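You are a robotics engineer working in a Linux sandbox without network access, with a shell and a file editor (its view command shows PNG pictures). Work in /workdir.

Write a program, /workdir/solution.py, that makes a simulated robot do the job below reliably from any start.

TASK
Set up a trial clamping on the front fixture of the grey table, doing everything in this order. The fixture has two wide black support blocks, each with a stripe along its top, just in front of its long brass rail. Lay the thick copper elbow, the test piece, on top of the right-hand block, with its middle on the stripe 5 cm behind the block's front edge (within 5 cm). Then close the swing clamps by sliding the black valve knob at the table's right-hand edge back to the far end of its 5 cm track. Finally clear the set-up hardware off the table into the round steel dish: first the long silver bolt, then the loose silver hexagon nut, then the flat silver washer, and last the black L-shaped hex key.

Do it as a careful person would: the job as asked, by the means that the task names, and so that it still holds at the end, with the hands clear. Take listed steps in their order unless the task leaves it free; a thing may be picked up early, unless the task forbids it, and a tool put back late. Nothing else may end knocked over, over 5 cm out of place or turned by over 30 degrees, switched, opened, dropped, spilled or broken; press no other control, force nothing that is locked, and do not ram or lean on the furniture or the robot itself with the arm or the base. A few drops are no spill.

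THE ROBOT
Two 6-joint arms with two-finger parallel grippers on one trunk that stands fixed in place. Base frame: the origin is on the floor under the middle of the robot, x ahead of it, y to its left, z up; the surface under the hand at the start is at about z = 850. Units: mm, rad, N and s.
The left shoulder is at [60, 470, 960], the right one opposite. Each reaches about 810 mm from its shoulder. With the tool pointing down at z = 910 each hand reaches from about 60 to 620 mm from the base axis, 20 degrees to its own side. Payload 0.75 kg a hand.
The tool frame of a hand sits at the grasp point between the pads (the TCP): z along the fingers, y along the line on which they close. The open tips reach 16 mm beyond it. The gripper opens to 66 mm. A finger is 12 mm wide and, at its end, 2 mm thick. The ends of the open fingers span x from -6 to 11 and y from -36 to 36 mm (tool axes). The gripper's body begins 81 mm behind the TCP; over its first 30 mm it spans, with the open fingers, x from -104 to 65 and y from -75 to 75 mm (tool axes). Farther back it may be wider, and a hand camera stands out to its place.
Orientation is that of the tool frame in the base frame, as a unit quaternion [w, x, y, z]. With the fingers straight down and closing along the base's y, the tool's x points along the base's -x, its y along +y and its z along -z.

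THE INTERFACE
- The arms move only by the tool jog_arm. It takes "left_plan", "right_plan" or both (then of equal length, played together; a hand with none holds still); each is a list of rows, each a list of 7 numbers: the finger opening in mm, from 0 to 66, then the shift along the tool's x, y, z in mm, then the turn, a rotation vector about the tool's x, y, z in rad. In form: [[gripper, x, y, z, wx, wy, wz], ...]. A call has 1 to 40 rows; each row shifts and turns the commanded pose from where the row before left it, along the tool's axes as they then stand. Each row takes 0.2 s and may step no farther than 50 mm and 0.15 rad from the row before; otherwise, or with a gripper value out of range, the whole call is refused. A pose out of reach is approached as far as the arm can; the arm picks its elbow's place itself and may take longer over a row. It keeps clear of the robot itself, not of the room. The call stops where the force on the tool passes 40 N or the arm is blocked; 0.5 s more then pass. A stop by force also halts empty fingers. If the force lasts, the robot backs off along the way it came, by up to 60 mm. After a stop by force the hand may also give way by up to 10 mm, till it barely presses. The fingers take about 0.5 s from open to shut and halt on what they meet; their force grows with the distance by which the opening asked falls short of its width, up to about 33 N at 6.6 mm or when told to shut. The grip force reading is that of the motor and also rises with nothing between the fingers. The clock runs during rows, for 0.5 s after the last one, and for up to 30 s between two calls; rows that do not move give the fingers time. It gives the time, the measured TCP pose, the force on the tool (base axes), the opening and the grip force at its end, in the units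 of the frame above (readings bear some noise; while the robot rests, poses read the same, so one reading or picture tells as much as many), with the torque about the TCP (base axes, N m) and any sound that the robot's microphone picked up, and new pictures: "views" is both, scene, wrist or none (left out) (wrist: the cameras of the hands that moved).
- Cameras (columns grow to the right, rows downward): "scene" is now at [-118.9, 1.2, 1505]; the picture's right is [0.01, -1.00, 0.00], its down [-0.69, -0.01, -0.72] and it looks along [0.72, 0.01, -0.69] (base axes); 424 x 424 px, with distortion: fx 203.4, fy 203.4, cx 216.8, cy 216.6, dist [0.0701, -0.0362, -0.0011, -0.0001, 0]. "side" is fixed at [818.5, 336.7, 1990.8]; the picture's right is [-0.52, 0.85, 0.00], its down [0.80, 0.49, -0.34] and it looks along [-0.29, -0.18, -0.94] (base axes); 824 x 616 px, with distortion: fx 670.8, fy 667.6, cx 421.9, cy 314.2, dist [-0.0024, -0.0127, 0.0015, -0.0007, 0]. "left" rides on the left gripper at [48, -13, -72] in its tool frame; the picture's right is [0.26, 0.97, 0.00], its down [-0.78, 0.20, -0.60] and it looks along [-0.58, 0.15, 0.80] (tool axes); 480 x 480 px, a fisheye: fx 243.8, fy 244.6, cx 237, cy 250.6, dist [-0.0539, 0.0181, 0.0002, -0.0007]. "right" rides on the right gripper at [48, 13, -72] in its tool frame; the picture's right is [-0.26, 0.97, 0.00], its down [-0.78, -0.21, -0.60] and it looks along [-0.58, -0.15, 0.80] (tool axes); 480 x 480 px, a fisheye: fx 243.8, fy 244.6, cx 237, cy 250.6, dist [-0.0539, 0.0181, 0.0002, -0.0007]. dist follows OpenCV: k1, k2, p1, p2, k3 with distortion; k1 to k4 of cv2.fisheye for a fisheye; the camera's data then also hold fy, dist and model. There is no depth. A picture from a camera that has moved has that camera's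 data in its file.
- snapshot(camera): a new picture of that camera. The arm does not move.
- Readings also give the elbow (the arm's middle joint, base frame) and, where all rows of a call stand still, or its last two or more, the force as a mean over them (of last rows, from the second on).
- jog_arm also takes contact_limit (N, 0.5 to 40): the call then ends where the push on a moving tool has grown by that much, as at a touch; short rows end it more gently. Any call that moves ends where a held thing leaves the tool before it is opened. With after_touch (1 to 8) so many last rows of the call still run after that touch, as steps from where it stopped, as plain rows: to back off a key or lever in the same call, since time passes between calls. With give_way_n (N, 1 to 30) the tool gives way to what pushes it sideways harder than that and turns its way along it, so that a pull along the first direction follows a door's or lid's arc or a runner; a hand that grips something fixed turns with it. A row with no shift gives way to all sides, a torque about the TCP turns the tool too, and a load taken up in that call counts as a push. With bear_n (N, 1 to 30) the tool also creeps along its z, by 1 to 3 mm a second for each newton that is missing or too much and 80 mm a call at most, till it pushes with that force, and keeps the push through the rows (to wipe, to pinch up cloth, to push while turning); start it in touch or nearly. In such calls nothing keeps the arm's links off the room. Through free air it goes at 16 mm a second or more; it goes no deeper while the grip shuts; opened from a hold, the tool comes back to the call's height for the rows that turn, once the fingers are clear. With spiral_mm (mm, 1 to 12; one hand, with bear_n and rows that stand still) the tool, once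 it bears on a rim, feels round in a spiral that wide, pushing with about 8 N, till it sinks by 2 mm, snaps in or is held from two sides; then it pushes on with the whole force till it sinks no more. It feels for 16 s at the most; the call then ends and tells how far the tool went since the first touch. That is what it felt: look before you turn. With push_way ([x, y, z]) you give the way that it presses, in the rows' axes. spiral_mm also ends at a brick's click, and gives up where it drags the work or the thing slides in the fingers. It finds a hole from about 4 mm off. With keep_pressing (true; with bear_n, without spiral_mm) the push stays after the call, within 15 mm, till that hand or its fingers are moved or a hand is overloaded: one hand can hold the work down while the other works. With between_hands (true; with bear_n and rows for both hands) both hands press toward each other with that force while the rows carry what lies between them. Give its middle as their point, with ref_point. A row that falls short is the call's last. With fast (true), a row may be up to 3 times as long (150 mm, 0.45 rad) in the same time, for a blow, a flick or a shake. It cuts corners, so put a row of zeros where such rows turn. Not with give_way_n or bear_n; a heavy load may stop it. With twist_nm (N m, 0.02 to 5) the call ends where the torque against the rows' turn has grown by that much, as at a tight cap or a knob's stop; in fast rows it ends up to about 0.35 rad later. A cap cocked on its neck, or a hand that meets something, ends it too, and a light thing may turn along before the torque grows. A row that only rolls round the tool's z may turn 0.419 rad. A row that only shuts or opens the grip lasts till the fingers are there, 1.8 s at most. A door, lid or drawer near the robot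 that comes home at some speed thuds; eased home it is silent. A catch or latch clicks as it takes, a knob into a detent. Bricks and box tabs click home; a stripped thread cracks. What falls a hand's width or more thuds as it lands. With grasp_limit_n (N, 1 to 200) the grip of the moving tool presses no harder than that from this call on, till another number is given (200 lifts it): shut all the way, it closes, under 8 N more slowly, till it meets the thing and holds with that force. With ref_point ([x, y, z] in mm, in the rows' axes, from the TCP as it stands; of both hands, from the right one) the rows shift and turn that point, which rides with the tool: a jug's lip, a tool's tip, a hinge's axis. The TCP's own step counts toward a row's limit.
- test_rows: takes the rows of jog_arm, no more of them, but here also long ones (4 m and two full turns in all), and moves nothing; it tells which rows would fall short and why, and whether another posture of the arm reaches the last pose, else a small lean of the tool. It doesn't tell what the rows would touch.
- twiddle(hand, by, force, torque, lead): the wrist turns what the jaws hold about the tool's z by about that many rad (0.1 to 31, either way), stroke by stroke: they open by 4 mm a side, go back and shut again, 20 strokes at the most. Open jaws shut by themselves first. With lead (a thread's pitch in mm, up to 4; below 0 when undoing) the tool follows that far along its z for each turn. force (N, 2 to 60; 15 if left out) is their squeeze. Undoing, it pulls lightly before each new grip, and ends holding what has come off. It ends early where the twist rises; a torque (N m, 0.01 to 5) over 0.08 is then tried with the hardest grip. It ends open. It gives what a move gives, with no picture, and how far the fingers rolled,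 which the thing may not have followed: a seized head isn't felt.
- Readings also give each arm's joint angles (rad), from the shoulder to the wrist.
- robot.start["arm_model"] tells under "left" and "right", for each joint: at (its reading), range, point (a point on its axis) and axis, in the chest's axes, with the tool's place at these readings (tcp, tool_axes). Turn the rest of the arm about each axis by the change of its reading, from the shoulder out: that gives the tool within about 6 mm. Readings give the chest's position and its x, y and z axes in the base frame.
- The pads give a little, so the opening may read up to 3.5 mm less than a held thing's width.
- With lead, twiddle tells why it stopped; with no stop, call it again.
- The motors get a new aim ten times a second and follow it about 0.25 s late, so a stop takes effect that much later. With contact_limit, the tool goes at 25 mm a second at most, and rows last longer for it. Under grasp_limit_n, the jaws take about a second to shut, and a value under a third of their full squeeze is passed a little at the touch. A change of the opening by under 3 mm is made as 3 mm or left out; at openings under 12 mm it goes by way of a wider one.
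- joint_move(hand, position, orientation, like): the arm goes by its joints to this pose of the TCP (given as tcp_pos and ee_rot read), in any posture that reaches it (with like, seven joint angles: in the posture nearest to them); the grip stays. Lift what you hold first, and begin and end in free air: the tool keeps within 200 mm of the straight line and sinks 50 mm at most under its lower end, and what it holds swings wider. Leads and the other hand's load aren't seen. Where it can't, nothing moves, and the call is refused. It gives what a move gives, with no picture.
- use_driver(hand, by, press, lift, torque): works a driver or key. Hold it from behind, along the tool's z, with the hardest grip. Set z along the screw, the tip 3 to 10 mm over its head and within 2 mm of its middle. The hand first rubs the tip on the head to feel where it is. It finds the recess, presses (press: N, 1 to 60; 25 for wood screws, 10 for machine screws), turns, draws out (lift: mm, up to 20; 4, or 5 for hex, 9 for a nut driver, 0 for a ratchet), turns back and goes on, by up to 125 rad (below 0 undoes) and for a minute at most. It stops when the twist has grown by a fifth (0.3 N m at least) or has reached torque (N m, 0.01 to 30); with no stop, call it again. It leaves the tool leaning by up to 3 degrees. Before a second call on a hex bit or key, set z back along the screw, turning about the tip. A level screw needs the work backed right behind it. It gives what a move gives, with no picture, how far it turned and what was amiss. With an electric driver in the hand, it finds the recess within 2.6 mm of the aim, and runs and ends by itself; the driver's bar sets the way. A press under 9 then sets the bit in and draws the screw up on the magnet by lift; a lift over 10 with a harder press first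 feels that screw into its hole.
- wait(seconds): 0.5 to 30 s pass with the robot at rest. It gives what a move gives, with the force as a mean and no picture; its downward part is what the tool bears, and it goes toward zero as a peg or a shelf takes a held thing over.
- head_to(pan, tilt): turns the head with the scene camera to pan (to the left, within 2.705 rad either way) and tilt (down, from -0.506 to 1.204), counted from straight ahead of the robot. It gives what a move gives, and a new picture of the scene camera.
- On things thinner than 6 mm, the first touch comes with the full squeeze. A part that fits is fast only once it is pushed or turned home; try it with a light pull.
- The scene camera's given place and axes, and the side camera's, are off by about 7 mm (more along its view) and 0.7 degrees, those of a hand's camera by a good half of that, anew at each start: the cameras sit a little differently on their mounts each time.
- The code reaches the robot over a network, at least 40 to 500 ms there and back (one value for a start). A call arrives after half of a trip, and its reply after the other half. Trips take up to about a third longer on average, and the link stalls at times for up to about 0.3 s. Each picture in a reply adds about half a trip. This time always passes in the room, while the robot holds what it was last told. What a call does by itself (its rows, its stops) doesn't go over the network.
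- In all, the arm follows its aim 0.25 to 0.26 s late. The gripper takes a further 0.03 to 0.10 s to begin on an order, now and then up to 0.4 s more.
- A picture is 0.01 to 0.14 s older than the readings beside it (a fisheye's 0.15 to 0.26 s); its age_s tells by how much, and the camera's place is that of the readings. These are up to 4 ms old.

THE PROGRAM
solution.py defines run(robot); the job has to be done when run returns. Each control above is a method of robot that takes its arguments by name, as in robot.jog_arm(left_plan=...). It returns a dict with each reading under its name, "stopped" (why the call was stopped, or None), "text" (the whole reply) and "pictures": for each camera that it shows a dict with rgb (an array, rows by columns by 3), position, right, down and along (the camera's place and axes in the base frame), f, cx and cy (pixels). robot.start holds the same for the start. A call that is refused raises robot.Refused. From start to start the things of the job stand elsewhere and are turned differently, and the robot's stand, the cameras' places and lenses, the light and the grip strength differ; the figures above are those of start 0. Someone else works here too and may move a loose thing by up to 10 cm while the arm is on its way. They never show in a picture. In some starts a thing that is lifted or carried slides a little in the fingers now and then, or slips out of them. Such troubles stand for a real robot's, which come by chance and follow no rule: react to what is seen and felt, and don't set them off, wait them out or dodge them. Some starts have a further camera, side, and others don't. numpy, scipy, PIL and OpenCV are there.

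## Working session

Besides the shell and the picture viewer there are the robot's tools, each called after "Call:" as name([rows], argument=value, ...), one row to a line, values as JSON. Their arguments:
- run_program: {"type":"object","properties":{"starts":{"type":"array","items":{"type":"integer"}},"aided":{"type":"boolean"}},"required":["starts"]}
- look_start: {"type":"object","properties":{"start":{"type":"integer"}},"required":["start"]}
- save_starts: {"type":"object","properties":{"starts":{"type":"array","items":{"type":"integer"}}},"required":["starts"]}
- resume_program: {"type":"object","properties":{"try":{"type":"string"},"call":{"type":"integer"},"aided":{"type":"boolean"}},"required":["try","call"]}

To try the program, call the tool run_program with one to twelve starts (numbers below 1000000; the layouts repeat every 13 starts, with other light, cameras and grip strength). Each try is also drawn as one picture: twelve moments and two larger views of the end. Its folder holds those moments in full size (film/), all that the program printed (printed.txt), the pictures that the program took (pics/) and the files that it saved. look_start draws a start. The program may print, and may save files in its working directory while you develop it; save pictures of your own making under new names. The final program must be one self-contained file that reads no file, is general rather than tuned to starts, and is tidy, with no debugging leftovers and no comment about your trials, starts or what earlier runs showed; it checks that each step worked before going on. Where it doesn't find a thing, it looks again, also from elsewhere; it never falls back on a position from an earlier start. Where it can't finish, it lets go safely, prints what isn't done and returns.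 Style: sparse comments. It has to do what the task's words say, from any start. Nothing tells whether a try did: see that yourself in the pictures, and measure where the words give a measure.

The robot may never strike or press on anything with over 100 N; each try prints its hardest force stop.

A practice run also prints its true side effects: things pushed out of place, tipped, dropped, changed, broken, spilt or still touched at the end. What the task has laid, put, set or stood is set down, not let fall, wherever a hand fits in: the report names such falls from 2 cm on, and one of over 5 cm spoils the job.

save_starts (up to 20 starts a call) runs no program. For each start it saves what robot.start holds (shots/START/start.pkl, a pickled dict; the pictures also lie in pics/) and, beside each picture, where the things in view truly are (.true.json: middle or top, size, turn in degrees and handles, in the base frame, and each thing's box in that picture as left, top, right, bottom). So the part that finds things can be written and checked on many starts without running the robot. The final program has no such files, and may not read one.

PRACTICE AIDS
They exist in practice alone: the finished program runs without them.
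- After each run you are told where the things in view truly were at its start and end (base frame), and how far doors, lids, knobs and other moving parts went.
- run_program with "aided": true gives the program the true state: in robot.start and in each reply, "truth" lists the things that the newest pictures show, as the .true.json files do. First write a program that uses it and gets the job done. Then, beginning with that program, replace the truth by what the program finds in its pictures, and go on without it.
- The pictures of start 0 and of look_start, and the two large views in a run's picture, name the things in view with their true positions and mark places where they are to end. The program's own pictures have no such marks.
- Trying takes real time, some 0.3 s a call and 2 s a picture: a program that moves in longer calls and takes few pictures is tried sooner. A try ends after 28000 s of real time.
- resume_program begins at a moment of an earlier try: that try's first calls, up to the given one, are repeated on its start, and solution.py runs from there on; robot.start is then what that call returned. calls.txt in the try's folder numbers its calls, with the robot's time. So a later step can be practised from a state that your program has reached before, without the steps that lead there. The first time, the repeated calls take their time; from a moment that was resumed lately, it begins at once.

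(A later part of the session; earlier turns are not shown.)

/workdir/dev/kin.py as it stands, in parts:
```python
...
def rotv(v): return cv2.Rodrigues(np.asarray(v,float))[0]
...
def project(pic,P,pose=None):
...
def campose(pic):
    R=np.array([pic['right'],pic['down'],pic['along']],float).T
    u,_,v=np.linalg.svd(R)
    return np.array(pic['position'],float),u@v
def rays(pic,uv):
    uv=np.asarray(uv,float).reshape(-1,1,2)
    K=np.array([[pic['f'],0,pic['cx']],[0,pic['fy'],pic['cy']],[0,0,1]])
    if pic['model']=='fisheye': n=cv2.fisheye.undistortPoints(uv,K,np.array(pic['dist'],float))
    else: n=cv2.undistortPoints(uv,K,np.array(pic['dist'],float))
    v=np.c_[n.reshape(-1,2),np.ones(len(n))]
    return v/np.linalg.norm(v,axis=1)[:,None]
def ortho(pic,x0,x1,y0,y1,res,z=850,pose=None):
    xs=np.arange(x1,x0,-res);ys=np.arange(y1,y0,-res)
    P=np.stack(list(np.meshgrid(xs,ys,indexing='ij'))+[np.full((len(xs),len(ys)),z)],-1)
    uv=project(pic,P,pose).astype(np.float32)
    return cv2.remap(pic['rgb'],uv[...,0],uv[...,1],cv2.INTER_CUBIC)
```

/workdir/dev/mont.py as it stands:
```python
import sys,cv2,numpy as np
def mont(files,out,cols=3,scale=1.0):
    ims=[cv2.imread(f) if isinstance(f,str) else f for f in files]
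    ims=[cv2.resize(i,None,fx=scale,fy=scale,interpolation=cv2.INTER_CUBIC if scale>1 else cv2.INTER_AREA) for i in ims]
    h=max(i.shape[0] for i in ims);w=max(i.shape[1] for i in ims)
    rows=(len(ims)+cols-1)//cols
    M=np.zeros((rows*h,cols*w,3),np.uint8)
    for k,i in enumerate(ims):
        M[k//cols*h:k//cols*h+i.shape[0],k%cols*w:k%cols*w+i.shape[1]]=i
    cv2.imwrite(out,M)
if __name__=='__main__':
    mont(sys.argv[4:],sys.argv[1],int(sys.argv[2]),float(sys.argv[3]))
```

```bash
cd /workdir; ls -R runs/002_start0 | head -80 | tr '\n' ' '; cut -c1-220 runs/002_start0/printed.txt | grep -v '^right_\|^chest\|^head' | head -70; head -20 runs/002_start0/calls.txt | cut -c1-200
```

```text
runs/002_start0: calls.txt film film.png log.pkl pics printed.txt solution.py  runs/002_start0/film: 00_0s.png 01_6s.png 02_11s.png 03_16s.png 04_22s.png 05_27s.png 06_34s.png 07_41s.png 08_47s.png 09_53s.png 10_56s.png 11_57s.png  runs/002_start0/pics: 000_left.json 000_left.png 000_right.json 000_right.png 000_scene.json 000_scene.png 000_side.json 000_side.png 002_left.json 002_left.png 019_left.json 019_left.png 020_left.json 020_left.png 021_left.json 021_left.png 022_left.json 022_left.png 026_left.json 026_left.png 028_left.json 028_left.png 031_left.json 031_left.png 033_left.json 033_left.png 036_left.json 036_left.png 038_left.json 038_left.png 040_left.json 040_left.png 043_left.json 043_left.png 045_right.json 045_right.png 047_right.json 047_right.png 050_right.json 050_right.png 052_right.json 052_right.png 054_right.json 054_right.png 057_right.json 057_right.png 058_right.json 058_right.png 058_scene.json 058_scene.png /workdir/runs/002_start0 True ['Refused', 'start']
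jm t 1.4 err [-1.5 -1.2 -0.3] [0.    0.229 0.229] F [2.2, -1.6, 7.4] 66.1 0.0 None
t: 1.4
left_tcp_pos: [398.5, 248.8, 1049.7]
left_ee_rot: [-0.002, -0.002, 1.0, 0.0]
left_ft_force: [2.2, -1.6, 7.4]
left_moment: [0.16, 0.37, 0.04]
left_opening: 66.1
left_gripper_force: 0.0
left_joint angles: [0.578, 0.154, 0.0, 1.41, 0.002, 1.581, 0.581]
left_elbow: [148.1, 412.9, 1247.0]
taken
jog [66, 0, 0, 0, 0, 0, 0] t 2.8 err [-1.3 -1.  -1. ] [0.    0.229 0.229] F [1.0, -1.0, 6.0] 66.1 0.0 None
jog [66, 0, 0, 0, 0, 0, 0] t 4.2 err [-1.3 -0.9 -1.4] [0.    0.229 0.344] F [-0.5, -0.4, 5.2] 66.1 0.0 None
jog [66, 0, 0, 20, 0, 0, 0] t 5.7 err [-0.8 -0.6 -0.1] [0.    0.229 0.229] F [0.9, -1.9, 6.0] 66.1 0.0 None
jog [66, 0, 0, 0, 0, 0, 0] t 6.6 err [-1.  -0.6 -1. ] [0.    0.229 0.229] F [1.4, -1.2, 5.9] 66.1 0.0 None
jog [66, 0, 0, 2, 0, 0, 0] t 7.7 err [-0.4 -0.7 -1.1] [0.    0.115 0.229] F [2.1, -0.8, 6.6] 66.1 0.2 None
jog [66, 0, 0, 2, 0, 0, 0] t 8.7 err [-1.2 -0.3 -1.8] [0.    0.229 0.229] F [2.6, -2.6, 7.0] 66.1 0.0 None
jog [66, 0, 0, -2, 0, 0, 0] t 9.7 err [-1.3 -0.2 -4. ] [0.115 0.344 0.229] F [-6.5, 3.3, -2.2] 66.1 0.1 None
jog [66, 0, 0, -2, 0, 0, 0] t 10.7 err [-2.2  0.6 -6. ] [0.229 0.458 0.229] F [-9.6, 6.6, -3.3] 66.1 0.1 None
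jog [66, 2, 0, 0, 0, 0, 0] t 11.7 err [-0.2  0.5 -5.9] [0.229 0.458 0.229] F [1.1, -0.8, 1.9] 66.1 0.0 None
jog [66, 2, 0, 0, 0, 0, 0] t 12.7 err [ 1.1  0.9 -7. ] [0.344 0.688 0.229] F [8.7, -4.6, 4.1] 66.1 0.2 None
jog [66, 0, 2, 0, 0, 0, 0] t 13.7 err [ 0.1 -0.5 -8. ] [0.458 0.917 0.229] F [10.3, -5.3, 4.5] 66.1 0.1 None
jog [66, 0, 2, 0, 0, 0, 0] t 14.7 err [-0.6 -1.9 -9.2] [0.573 1.146 0.229] F [10.0, -7.2, 4.5] 66.1 0.0 None
jog [66, 0, -4, 0, 0, 0, 0] t 15.7 err [-0.8  2.1 -9.4] [0.573 1.146 0.229] F [-2.9, 3.4, -2.5] 66.1 0.1 None
t: 15.7
left_tcp_pos: [395.2, 252.1, 980.6]
left_ee_rot: [-0.01, -0.002, 1.0, 0.005]
left_ft_force: [-2.9, 3.4, -2.5]
left_moment: [0.05, 0.05, -0.01]
left_opening: 66.1
left_gripper_force: 0.1
left_joint angles: [0.576, 0.176, 0.0, 1.611, 0.002, 1.377, 0.578]
left_elbow: [153.1, 408.9, 1245.1]
left joints allow a turn about the tool's z of: [3.491, -2.443]
grip t 17.2 err [-0.8  1.9 -9.3] [0.573 1.146 0.229] F [-0.6, 1.0, -0.2] 66.1 0.0 None
grip t 18.9 err [-1.2  1.6 -8.9] [0.573 1.146 0.229] F [-6.7, 5.8, -4.6] 40.0 0.0 None
grip t 20.5 err [-1.3  1.6 -8.6] [0.688 1.146 0.229] F [-2.8, 3.8, -3.0] 20.0 0.1 None
grip t 22.2 err [-1.6  1.  -8.2] [0.688 1.146 0.115] F [-7.3, 4.7, -4.3] 0.0 25.3 None
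jm t 25.4 err [-3.8  4.  -5. ] [0.802 1.146 0.229] F [-12.6, 9.2, -0.8] 66.1 0.1 None
jm t 27.1 err [  0.1   3.2 -14.7] [1.948 1.719 0.115] F [11.8, -11.5, -2.0] 66.1 0.1 None
jm t 29.0 err [-0.9 -1.4 -8.1] [0.917 1.833 0.229] F [12.7, -5.0, -0.5] 66.1 0.1 None
jm t 31.8 err [-0.3  2.9 -7.1] [0.917 0.573 0.115] F [-15.8, 20.5, -5.8] 66.1 0.0 None
jm t 34.3 err [  0.   -1.7 -17. ] [0.845 2.285 0.264] F [16.5, -7.7, 1.6] 66.1 0.0 None
jm t 36.3 err [-2.9 -0.6 -8.4] [0.519 1.021 0.268] F [-19.9, 6.0, -7.2] 66.1 0.1 None
jm t 38.1 err [ -3.8   1.  -12.4] [ 0.792  1.888 -0.225] F [-22.3, 7.6, -2.9] 66.1 0.1 None
jm t 40.7 err [  6.9  -0.8 -13.9] [ 0.     1.49  -0.229] F [18.8, -1.0, 6.0] 66.1 0.0 None
jm t 42.5 err [  0.8   3.2 -18.1] [-1.375  1.833  0.   ] F [16.3, 16.3, 6.7] 66.1 0.1 None
jm t 44.9 err [ -0.3  -1.7 -11.7] [-1.26   1.375  0.115] F [12.1, 10.4, -1.8] 66.1 0.0 None
jm t 47.4 err [-1.3 -3.6 -9.1] [-0.753  1.061 -0.317] F [-18.9, -19.1, -3.9] 66.1 0.1 None
jm t 49.2 err [ -0.3   1.5 -23.9] [-1.079  2.429  0.216] F [21.6, 10.7, 2.4] 66.1 0.0 None
jm t 51.1 err [ -1.2  -1.6 -21.3] [-1.034  2.524 -0.093] F [18.1, 8.3, 0.4] 66.1 0.0 None
jm t 53.5 err [ 5.6  0.6 -9.6] [-0.115  1.49   0.   ] F [16.6, 1.2, 6.7] 66.1 0.1 None
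{'stopped': None, 'text': 'right hand would fall short: row 1 (row 1: joint 5 at its end (1 is at the shoulder); short by 238.0 mm and 0.0 rad; no clear posture reaches the last pose from here)', 'right hand would fall s
1 1.4 s joint_move
2 1.7 s snapshot
3 2.8 s jog_arm
4 4.2 s jog_arm
5 5.7 s jog_arm
6 6.6 s jog_arm
7 7.7 s jog_arm
8 8.7 s jog_arm
9 9.7 s jog_arm
10 10.7 s jog_arm
11 11.7 s jog_arm
12 12.7 s jog_arm
13 13.7 s jog_arm
14 14.7 s jog_arm
15 15.7 s jog_arm
16 17.2 s jog_arm
17 18.9 s jog_arm
18 20.5 s jog_arm
19 22.2 s jog_arm
20 24.2 s jog_arm
```

```bash
cd /workdir; P=runs/002_start0/pics; python3 dev/mont.py v/a.png 3 1.15 $P/{019,021,022,026,028,031,033,038,040}_left.png;  python3 dev/mont.py v/b.png 3 1.15 $P/{045,047,050,052,054}_right.png $P/058_scene.png
```

```text
(no output)
```

View /workdir/v/a.png

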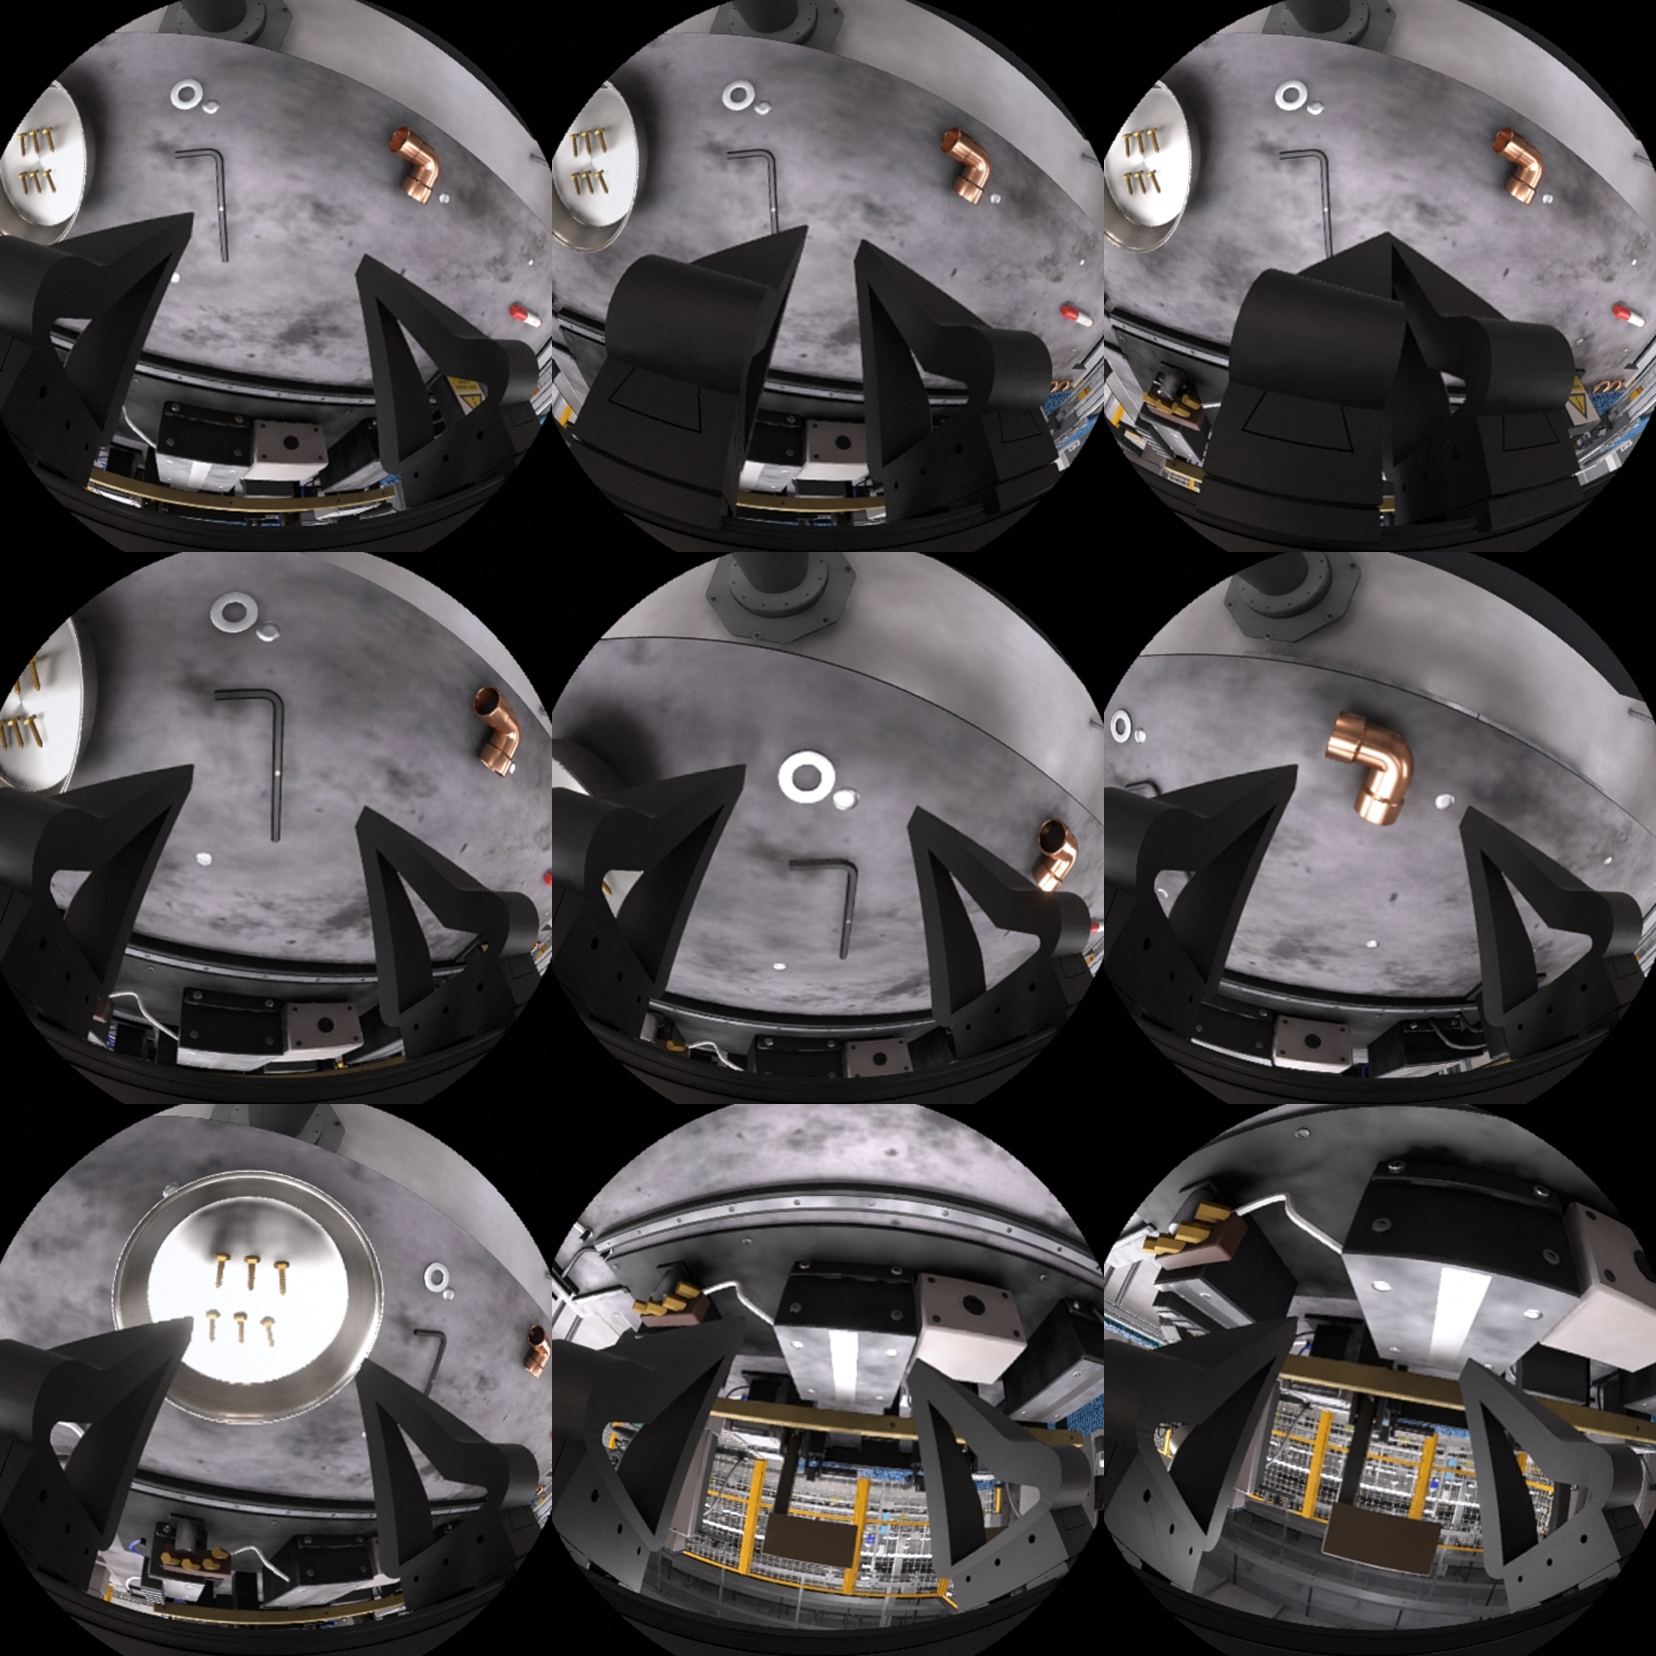

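View /workdir/v/b.png

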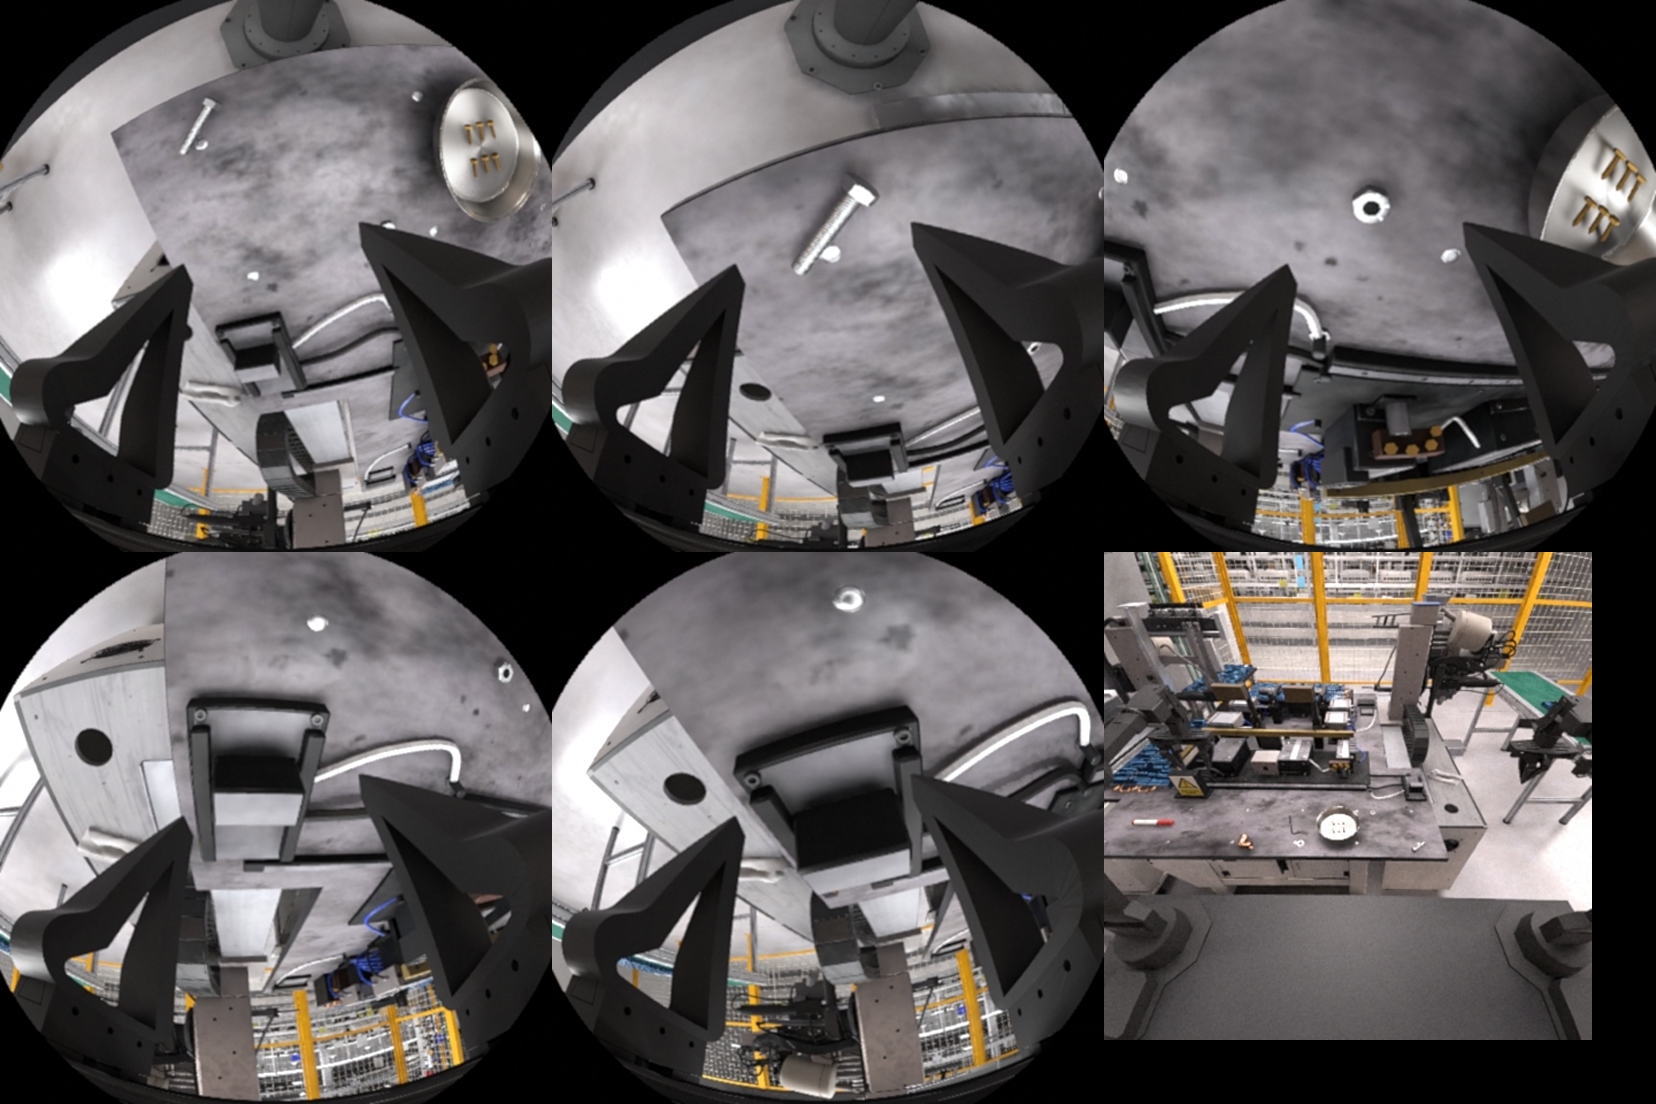

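```bash
cd /workdir
cat > dev/mkmap.py <<'E'
import sys; sys.path.insert(0,'/workdir/dev')
from kin import *
import pickle,json
OFF={0:(0,0),1:(0,50),2:(0,0),3:(-100,500),4:(0,50),5:(0,0),6:(0,100),7:(0,100),8:(0,0),9:(-100,400),10:(0,-400),11:(0,0),12:(0,0)}
X0,X1,Y0,Y1=270,900,-330,1000
def band(g,s1,s2): 
    g=np.log(g.astype(np.float32)+10); return cv2.GaussianBlur(g,(0,0),s1)-cv2.GaussianBlur(g,(0,0),s2)
def orth(s,pose=None):
    dx,dy=OFF[s%13]; return ortho(S[s],X0+dx,X1+dx,Y0+dy,Y1+dy,1.,850,pose)
from scipy.optimize import least_squares
S={s:pickle.load(open(f'/workdir/shots/{s}/start.pkl','rb'))['pictures']['side'] for s in range(20)}
poses={s:campose(S[s]) for s in S}
ref=band(orth(0)[...,1],1,8)
for it in range(4):
    dl=[]
    for s in S:
        o=orth(s,poses[s]); a=band(o[...,1],1,8); dx,dy=OFF[s%13]
        A=[];B=[];r=30 if it==0 else 12
        for i in range(340,570,15):
            for j in range(70,1270,25):
                t=a[i-20:i+20,j-20:j+20]
                if o[i-25:i+25,j-25:j+25].min()==0: continue
                w=ref[i-20-r:i+20+r,j-20-r:j+20+r]
                c=cv2.matchTemplate(w,t,cv2.TM_CCOEFF_NORMED); _,m,_,(u,v)=cv2.minMaxLoc(c)
                if m<.75 or min(u,v)==0 or max(u,v)>=2*r-1 or c.shape!=(2*r+1,2*r+1): continue
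                du=(c[v,u-1]-c[v,u+1])/(2*(c[v,u-1]+c[v,u+1]-2*m));dv=(c[v-1,u]-c[v+1,u])/(2*(c[v-1,u]+c[v+1,u]-2*m))
                A.append([X1-i+dx,Y1-j+dy,850]);B.append([X1-(i+v+dv-r)+dx,Y1-(j+u+du-r)+dy,850])
        uv=project(S[s],A,poses[s]);p0,R0=campose(S[s])
        f=lambda x:np.r_[(project(S[s],B,(p0+x[:3],rotv(x[3:])@R0))-uv).ravel(),x[:3]/50]
        x=least_squares(f,np.zeros(6),loss='cauchy',f_scale=.3,x_scale=[1,1,1,.001,.001,.001]).x
        poses[s]=(p0+x[:3],rotv(x[3:])@R0); dl.append((np.array(A),np.array(B)))
        if it==3: print(s,len(A),x.round(3))
    stack=np.array([orth(s,poses[s]) for s in S])
    g=stack[...,1].astype(np.float32)
    gain=np.array([np.median(x[400:550,500:1200]) for x in g])
    st=stack.astype(np.float32)/gain[:,None,None,None]*120
    st[g==0]=np.nan
    med=np.nan_to_num(np.nanmedian(st,0)).clip(0,255).astype(np.uint8); del st,stack
    ref=band(med[...,1],1,8)
cv2.imwrite('/workdir/dev/map0.png',med[...,::-1]); pickle.dump(poses,open('/workdir/dev/sideposes.pkl','wb'))
# mean distortion relative to the nominal poses
A=[];B=[]
for s in S:
    dx,dy=OFF[s%13]
    P=np.array([[x+dx,y+dy,850] for x in (320,450,580) for y in (-250,0,250,500)],float)
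    d=rays(S[s],project(S[s],P,poses[s]));p0,R0=campose(S[s]);d=d@R0.T
    Q=p0+d*((850-p0[2])/d[:,2:]); A.append(Q-P)
print(np.mean(A,0).round(1),np.std(A,0).mean(0))
E
python3 dev/mkmap.py 2>&1 | grep -v Warn | tail -35
```

```text
0 521 [ 1.448e+00  9.830e-01 -6.180e-01 -1.000e-03  1.000e-03  0.000e+00]
1 509 [-4.1980e+00 -4.1200e-01 -1.1978e+01  4.0000e-03  9.0000e-03 -6.0000e-03]
2 526 [ 1.330e+00  4.120e-01 -4.905e+00  3.000e-03 -0.000e+00  1.000e-03]
3 477 [-3.3570e+00 -1.6270e+00 -1.3981e+01  5.0000e-03  5.0000e-03 -1.0000e-03]
4 505 [-2.167e+00 -3.267e+00 -8.486e+00  3.000e-03 -6.000e-03  3.000e-03]
5 516 [-2.783e+00  5.499e+00 -5.958e+00 -0.000e+00  6.000e-03  4.000e-03]
6 548 [-2.662e+00  4.560e-01 -3.035e+00  1.000e-02  2.000e-03  5.000e-03]
7 493 [-6.427e+00  7.300e-02  4.080e-01  4.000e-03  0.000e+00 -0.000e+00]
8 312 [-8.289e+00  8.820e-01 -1.844e+00  3.000e-03  1.000e-03 -4.000e-03]
9 476 [-6.6100e+00 -3.1320e+00 -1.3285e+01  1.0000e-02  3.0000e-03 -3.0000e-03]
10 552 [-6.698e+00  2.859e+00 -1.598e+01  2.000e-03  6.000e-03 -2.000e-03]
11 512 [ 3.581e+00  2.052e+00 -1.821e+00  5.000e-03  3.000e-03  1.000e-03]
12 526 [-2.912e+00 -6.070e+00 -8.671e+00  5.000e-03  5.000e-03  4.000e-03]
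13 480 [-8.080e-01 -6.449e+00 -3.539e+00 -4.000e-03  2.000e-03 -3.000e-03]
14 510 [ 8.090e-01  2.046e+00 -6.496e+00 -1.000e-03  0.000e+00  1.000e-03]
15 560 [-1.603e+00  1.941e+00 -5.146e+00  4.000e-03  2.000e-03  4.000e-03]
16 441 [ 6.681e+00  7.200e-02 -3.329e+00  1.200e-02  1.000e-02 -2.000e-03]
17 544 [-3.253  0.861  2.168  0.007  0.005  0.004]
18 429 [-6.592e+00  7.752e+00 -7.654e+00 -3.000e-03 -8.000e-03  5.000e-03]
19 402 [-1.376e+00 -1.770e+00 -7.981e+00  8.000e-03  7.000e-03 -1.000e-03]
[[ 3.5 -6.5  0. ]
 [ 3.9 -5.   0. ]
 [ 4.3 -3.8  0. ]
 [ 4.7 -3.1  0. ]
 [ 4.2 -6.7  0. ]
 [ 4.5 -5.1  0. ]
 [ 4.8 -3.9  0. ]
 [ 5.1 -3.1  0. ]
 [ 4.9 -6.9  0. ]
 [ 5.1 -5.2  0. ]
 [ 5.3 -3.9 -0. ]
 [ 5.5 -3.1  0. ]] [5.48673393e+00 6.17027897e+00 7.12548987e-15]
```

View /workdir/dev/map0.png

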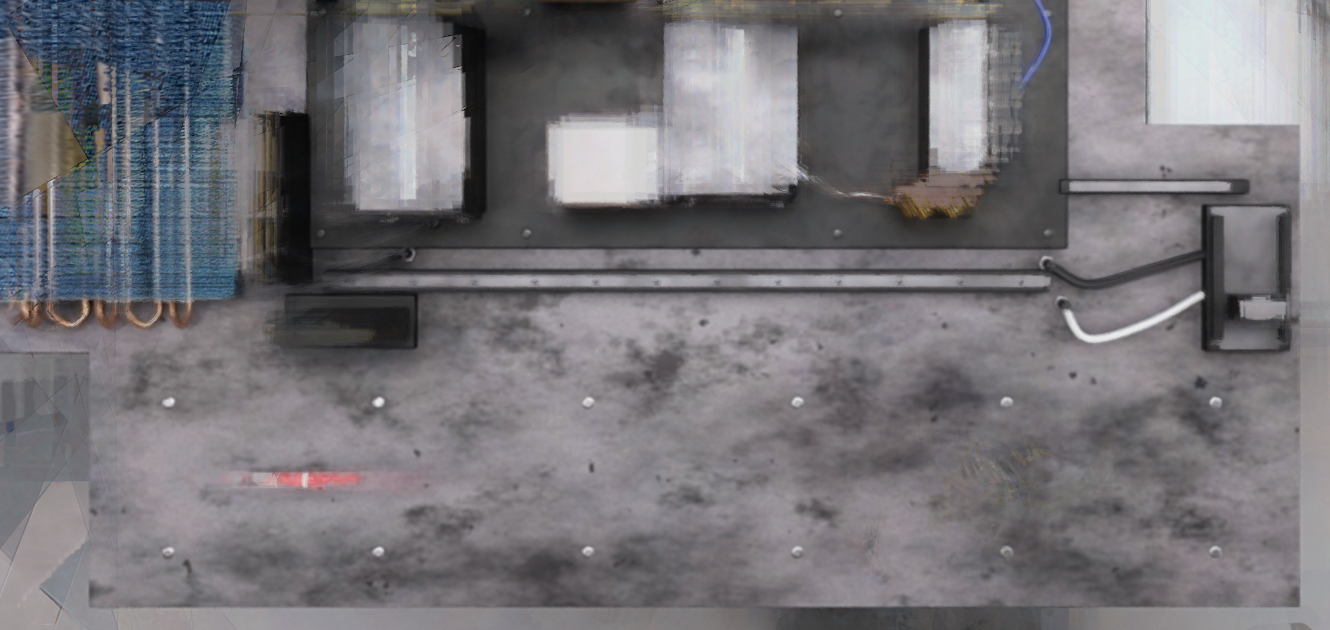

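```bash
cd /workdir; cat > dev/tips.py <<'E'
import sys; sys.path.insert(0,'/workdir/dev')
from kin import *; from mont import mont
import pickle
log=pickle.load(open('/workdir/runs/002_start0/log.pkl','rb'))
ims=[]
for n,k,r in log:
    if n=='jog_arm' and r['pictures'] and 'left_plan' in k:
        g=r['pictures']['left']['rgb'][165:275,130:360,::-1]
        ims.append((255*(g/255.)**.5).astype(np.uint8))
mont(ims,'/workdir/v/a.png',2,3.5)
E
python3 dev/tips.py
```

```text
(no output)
```

View /workdir/v/a.png

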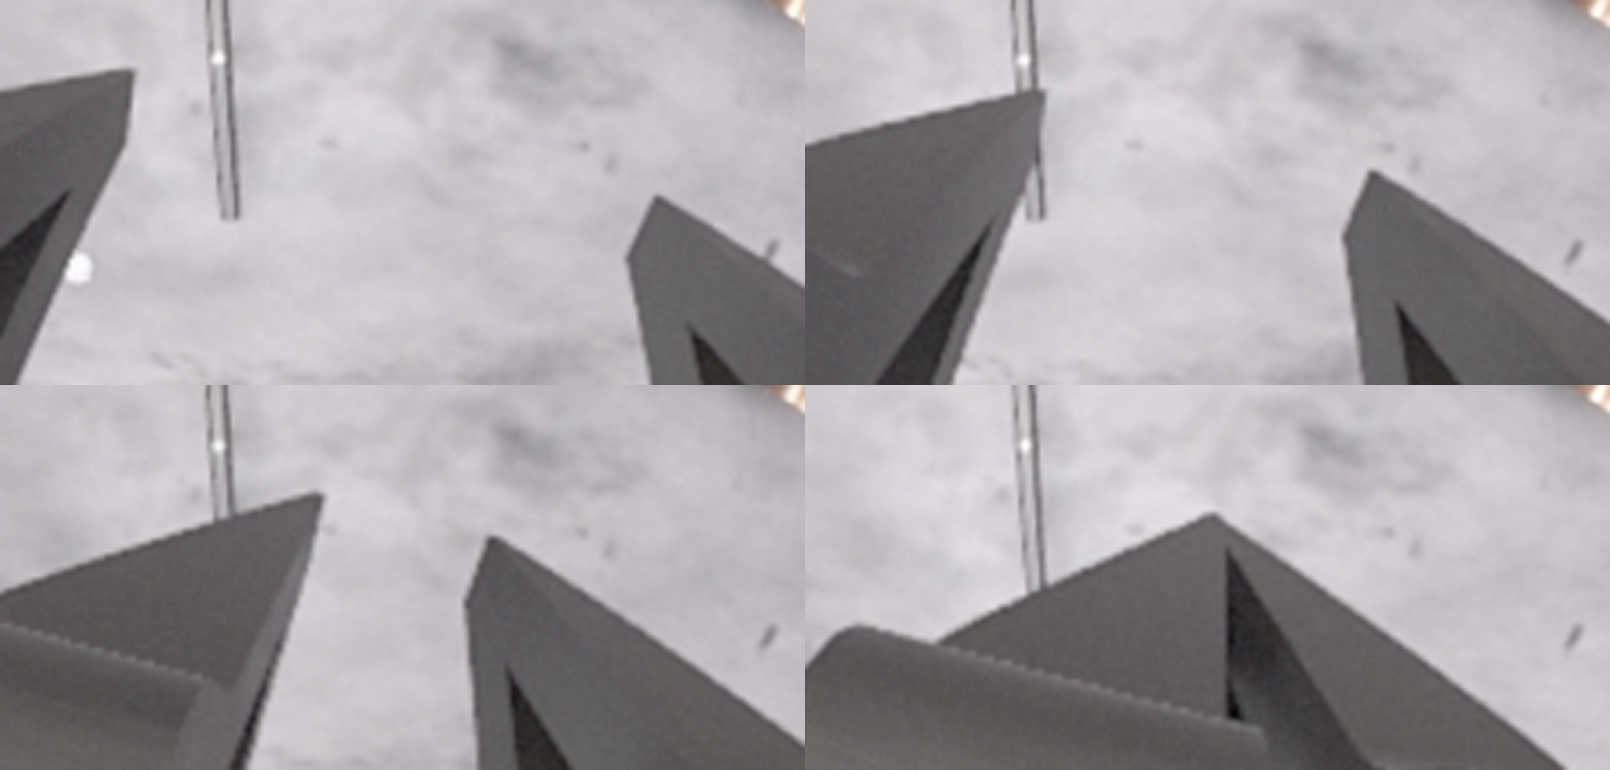

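```bash
cd /workdir; cat > dev/tips2.py <<'E'
import sys; sys.path.insert(0,'/workdir/dev')
from kin import *
import pickle
from scipy.optimize import least_squares
np.set_printoptions(precision=2,suppress=True)
log=pickle.load(open('/workdir/runs/002_start0/log.pkl','rb'))
pic=log[0][2]['pictures']['left']
R=np.array([[0.256,0.967,0],[-0.776,0.205,-0.597],[-0.577,0.153,0.802]]).T;u,_,v=np.linalg.svd(R);R=u@v
pose=(np.array([48.3,-12.9,-72.7]),R)
f=lambda x,y:(130+(x+.5)/3.5-.5,165+(y+.5)/3.5-.5)
def tri(obs):
    def r(x): return np.concatenate([project(pic,[[x[0],x[1]+s*(g/2+x[3]),x[2]]],pose)[0]-f(*p) for g,s,p in obs])
    o=least_squares(r,[0,0,10,0]);print(o.x,o.fun)
tri([(66.1,-1,(134,69)),(66.1,1,(657,196)),(40,-1,(240,90)),(40,1,(566,171)),(20,-1,(324,108)),(20,1,(492,151))])
tri([(66.1,-1,(125,146)),(66.1,1,(626,259)),(40,1,(538,238)),(20,1,(465,218))])
E
python3 dev/tips2.py; python3 - <<'E'
import sys; sys.path.insert(0,'/workdir/dev')
from kin import *; from mont import mont
import pickle
log=pickle.load(open('/workdir/runs/002_start0/log.pkl','rb'))
ims=[]
for n,k,r in log:
    if n=='jog_arm' and r['pictures'] and 'left_plan' in k:
        g=r['pictures']['left']['rgb'][160:,:,::-1]
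        ims.append((255*(g/255.)**.5).astype(np.uint8))
mont(ims,'/workdir/v/a.png',2,1.75)
E
```

```text
[ 7.6   1.94 19.31  0.43] [ 0.05  0.07  0.05  0.05  0.1   0.16  0.22 -0.21 -0.24  0.22 -0.13 -0.29]
[-2.54  1.96 19.13  0.25] [ 0.07 -0.37  0.01  0.17 -0.07 -0.22 -0.04  0.42]
```

View /workdir/v/a.png

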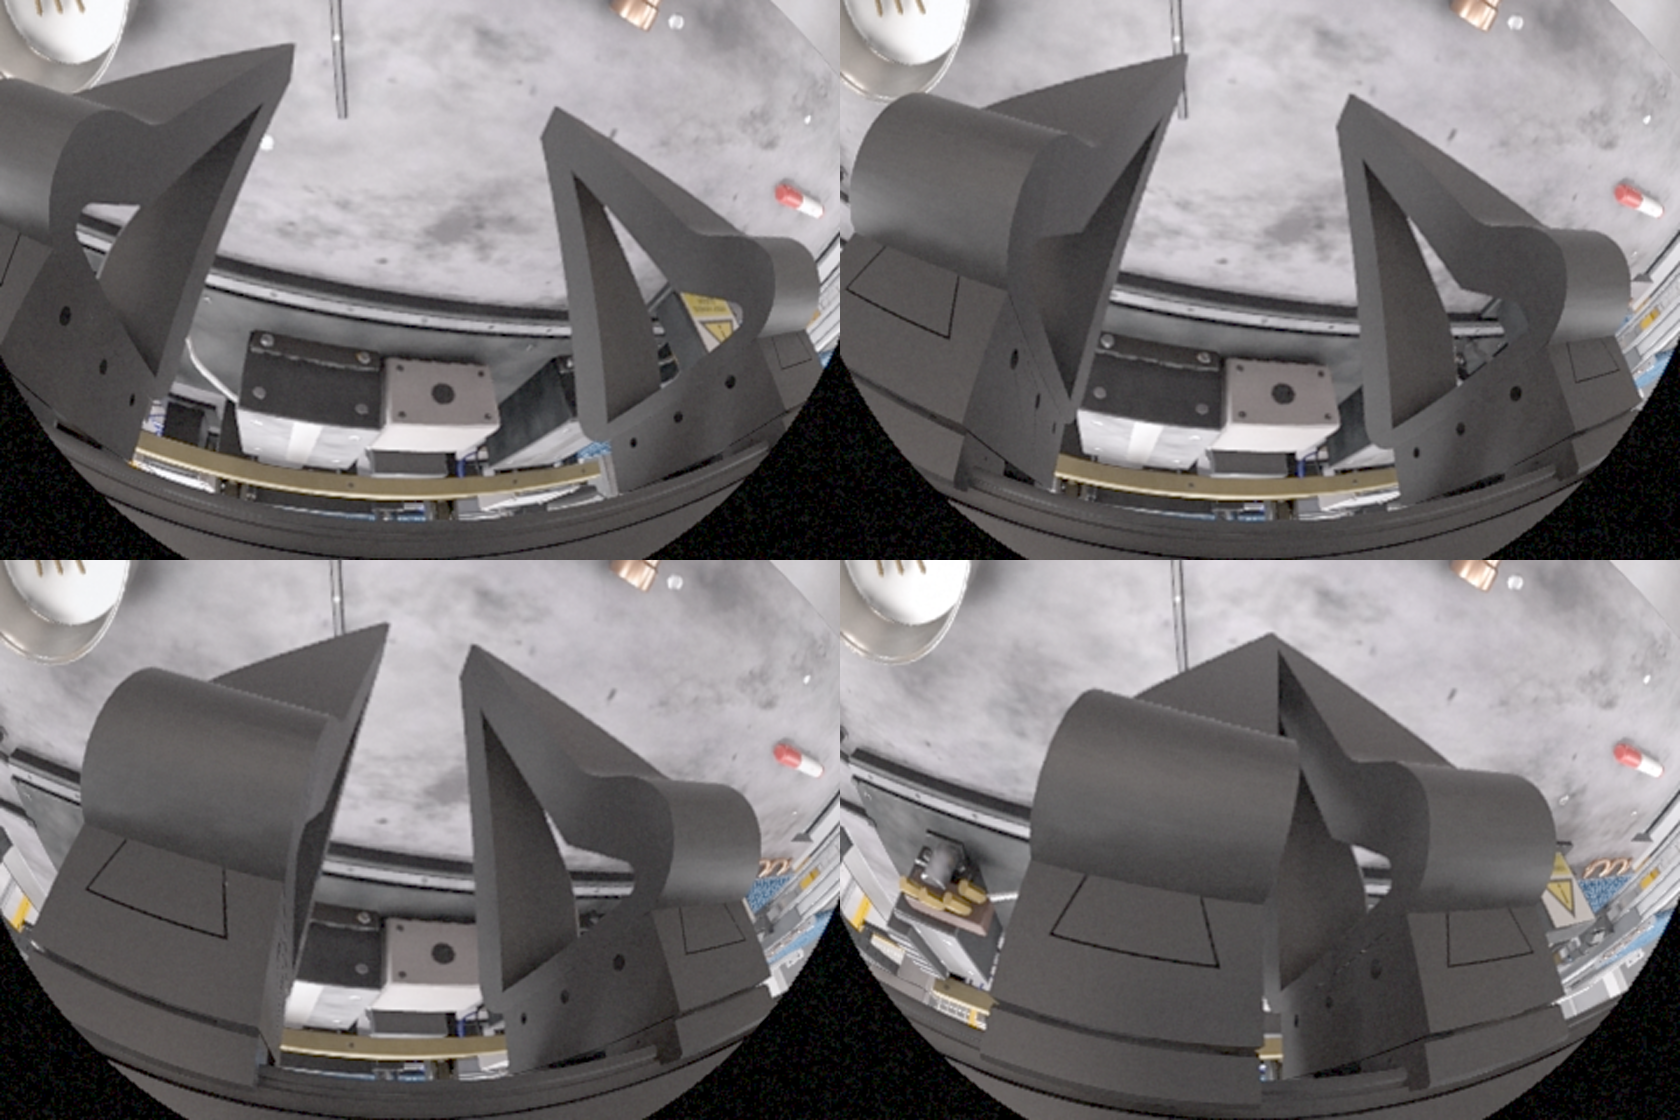

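```bash
cd /workdir; cat >> dev/tips2.py <<'E'
pose=(pose[0]-[0,1.95,3.2],R)
f=lambda x,y:((x+.5)/1.75-.5,160+(y+.5)/1.75-.5)
def tri1(obs):
    def r(x): return np.concatenate([project(pic,[[x[0],s*(g/2+x[1]),x[2]]],pose)[0]-f(*p) for g,s,p in obs])
    o=least_squares(r,[0,0,-20]);print(o.x,np.abs(o.fun).max())
tri1([(66.1,1,(582,435)),(40,1,(528,438)),(20,1,(485,437))])
tri1([(66.1,1,(695,233)),(40,1,(636,222)),(20,1,(585,214)),(66.1,-1,(158,126)),(40,-1,(252,147))])
tri1([(66.1,1,(772,280)),(40,1,(724,267)),(20,1,(675,260)),(66.1,-1,(75,125)),(40,-1,(197,152))])
tri1([(66.1,1,(815,265)),(40,1,(787,255)),(20,1,(755,245)),(40,-1,(35,115)),(20,-1,(112,130))])
tri1([(66.1,1,(750,332)),(40,1,(702,334)),(20,1,(652,334)),(66.1,-1,(50,246)),(40,-1,(166,288))])
tri1([(66.1,1,(573,172)),(40,1,(524,160)),(20,1,(483,150)),(66.1,-1,(262,104)),(40,-1,(322,117))])
FING=np.array([[8,0,16],[-3,0,16],[8,1,16],[-29,0,-55],[20,14,-36],[32,0,-40],[32,20,-40],[37,20,-50],[37,0,-50],[42,24,-68],[42,0,-68],[-29,24,-68],[-29,0,-68]],float)
from mont import mont
ims=[]
for n,k,r in log:
    if n=='jog_arm' and r['pictures'] and 'left_plan' in k:
        g=(255*(r['pictures']['left']['rgb'][:,:,::-1]/255.)**.5).astype(np.uint8)
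        for s in (-1,1):
            P=FING*[1,s,1]+[0,s*r['left_opening']/2,0]
            Q=(P[:,None,None]*np.linspace(0,1,30)[:,None]+P[None,:,None]*np.linspace(1,0,30)[:,None]).reshape(-1,3)
            for u in project(pic,Q,pose).astype(int): cv2.circle(g,tuple(map(int,u)),0,(0,255,0))
        ims.append(g)
mont(ims,'/workdir/v/a.png',2,1.2)
E
python3 dev/tips2.py
```

```text
[ 7.6   1.94 19.31  0.43] [ 0.05  0.07  0.05  0.05  0.1   0.16  0.22 -0.21 -0.24  0.22 -0.13 -0.29]
[-2.54  1.96 19.13  0.25] [ 0.07 -0.37  0.01  0.17 -0.07 -0.22 -0.04  0.42]
[-29.06   9.46 -54.  ] 1.2431220811838557
[ 18.23   6.02 -38.26] 1.1092032589776295
[ 27.6    6.23 -53.52] 8.60779658171964
[ 27.25  25.72 -51.49] 5.169724651314539
[ 18.95   7.87 -58.71] 6.015986234522188
[ 1.94  1.85 -3.65] 0.894453149167191
```

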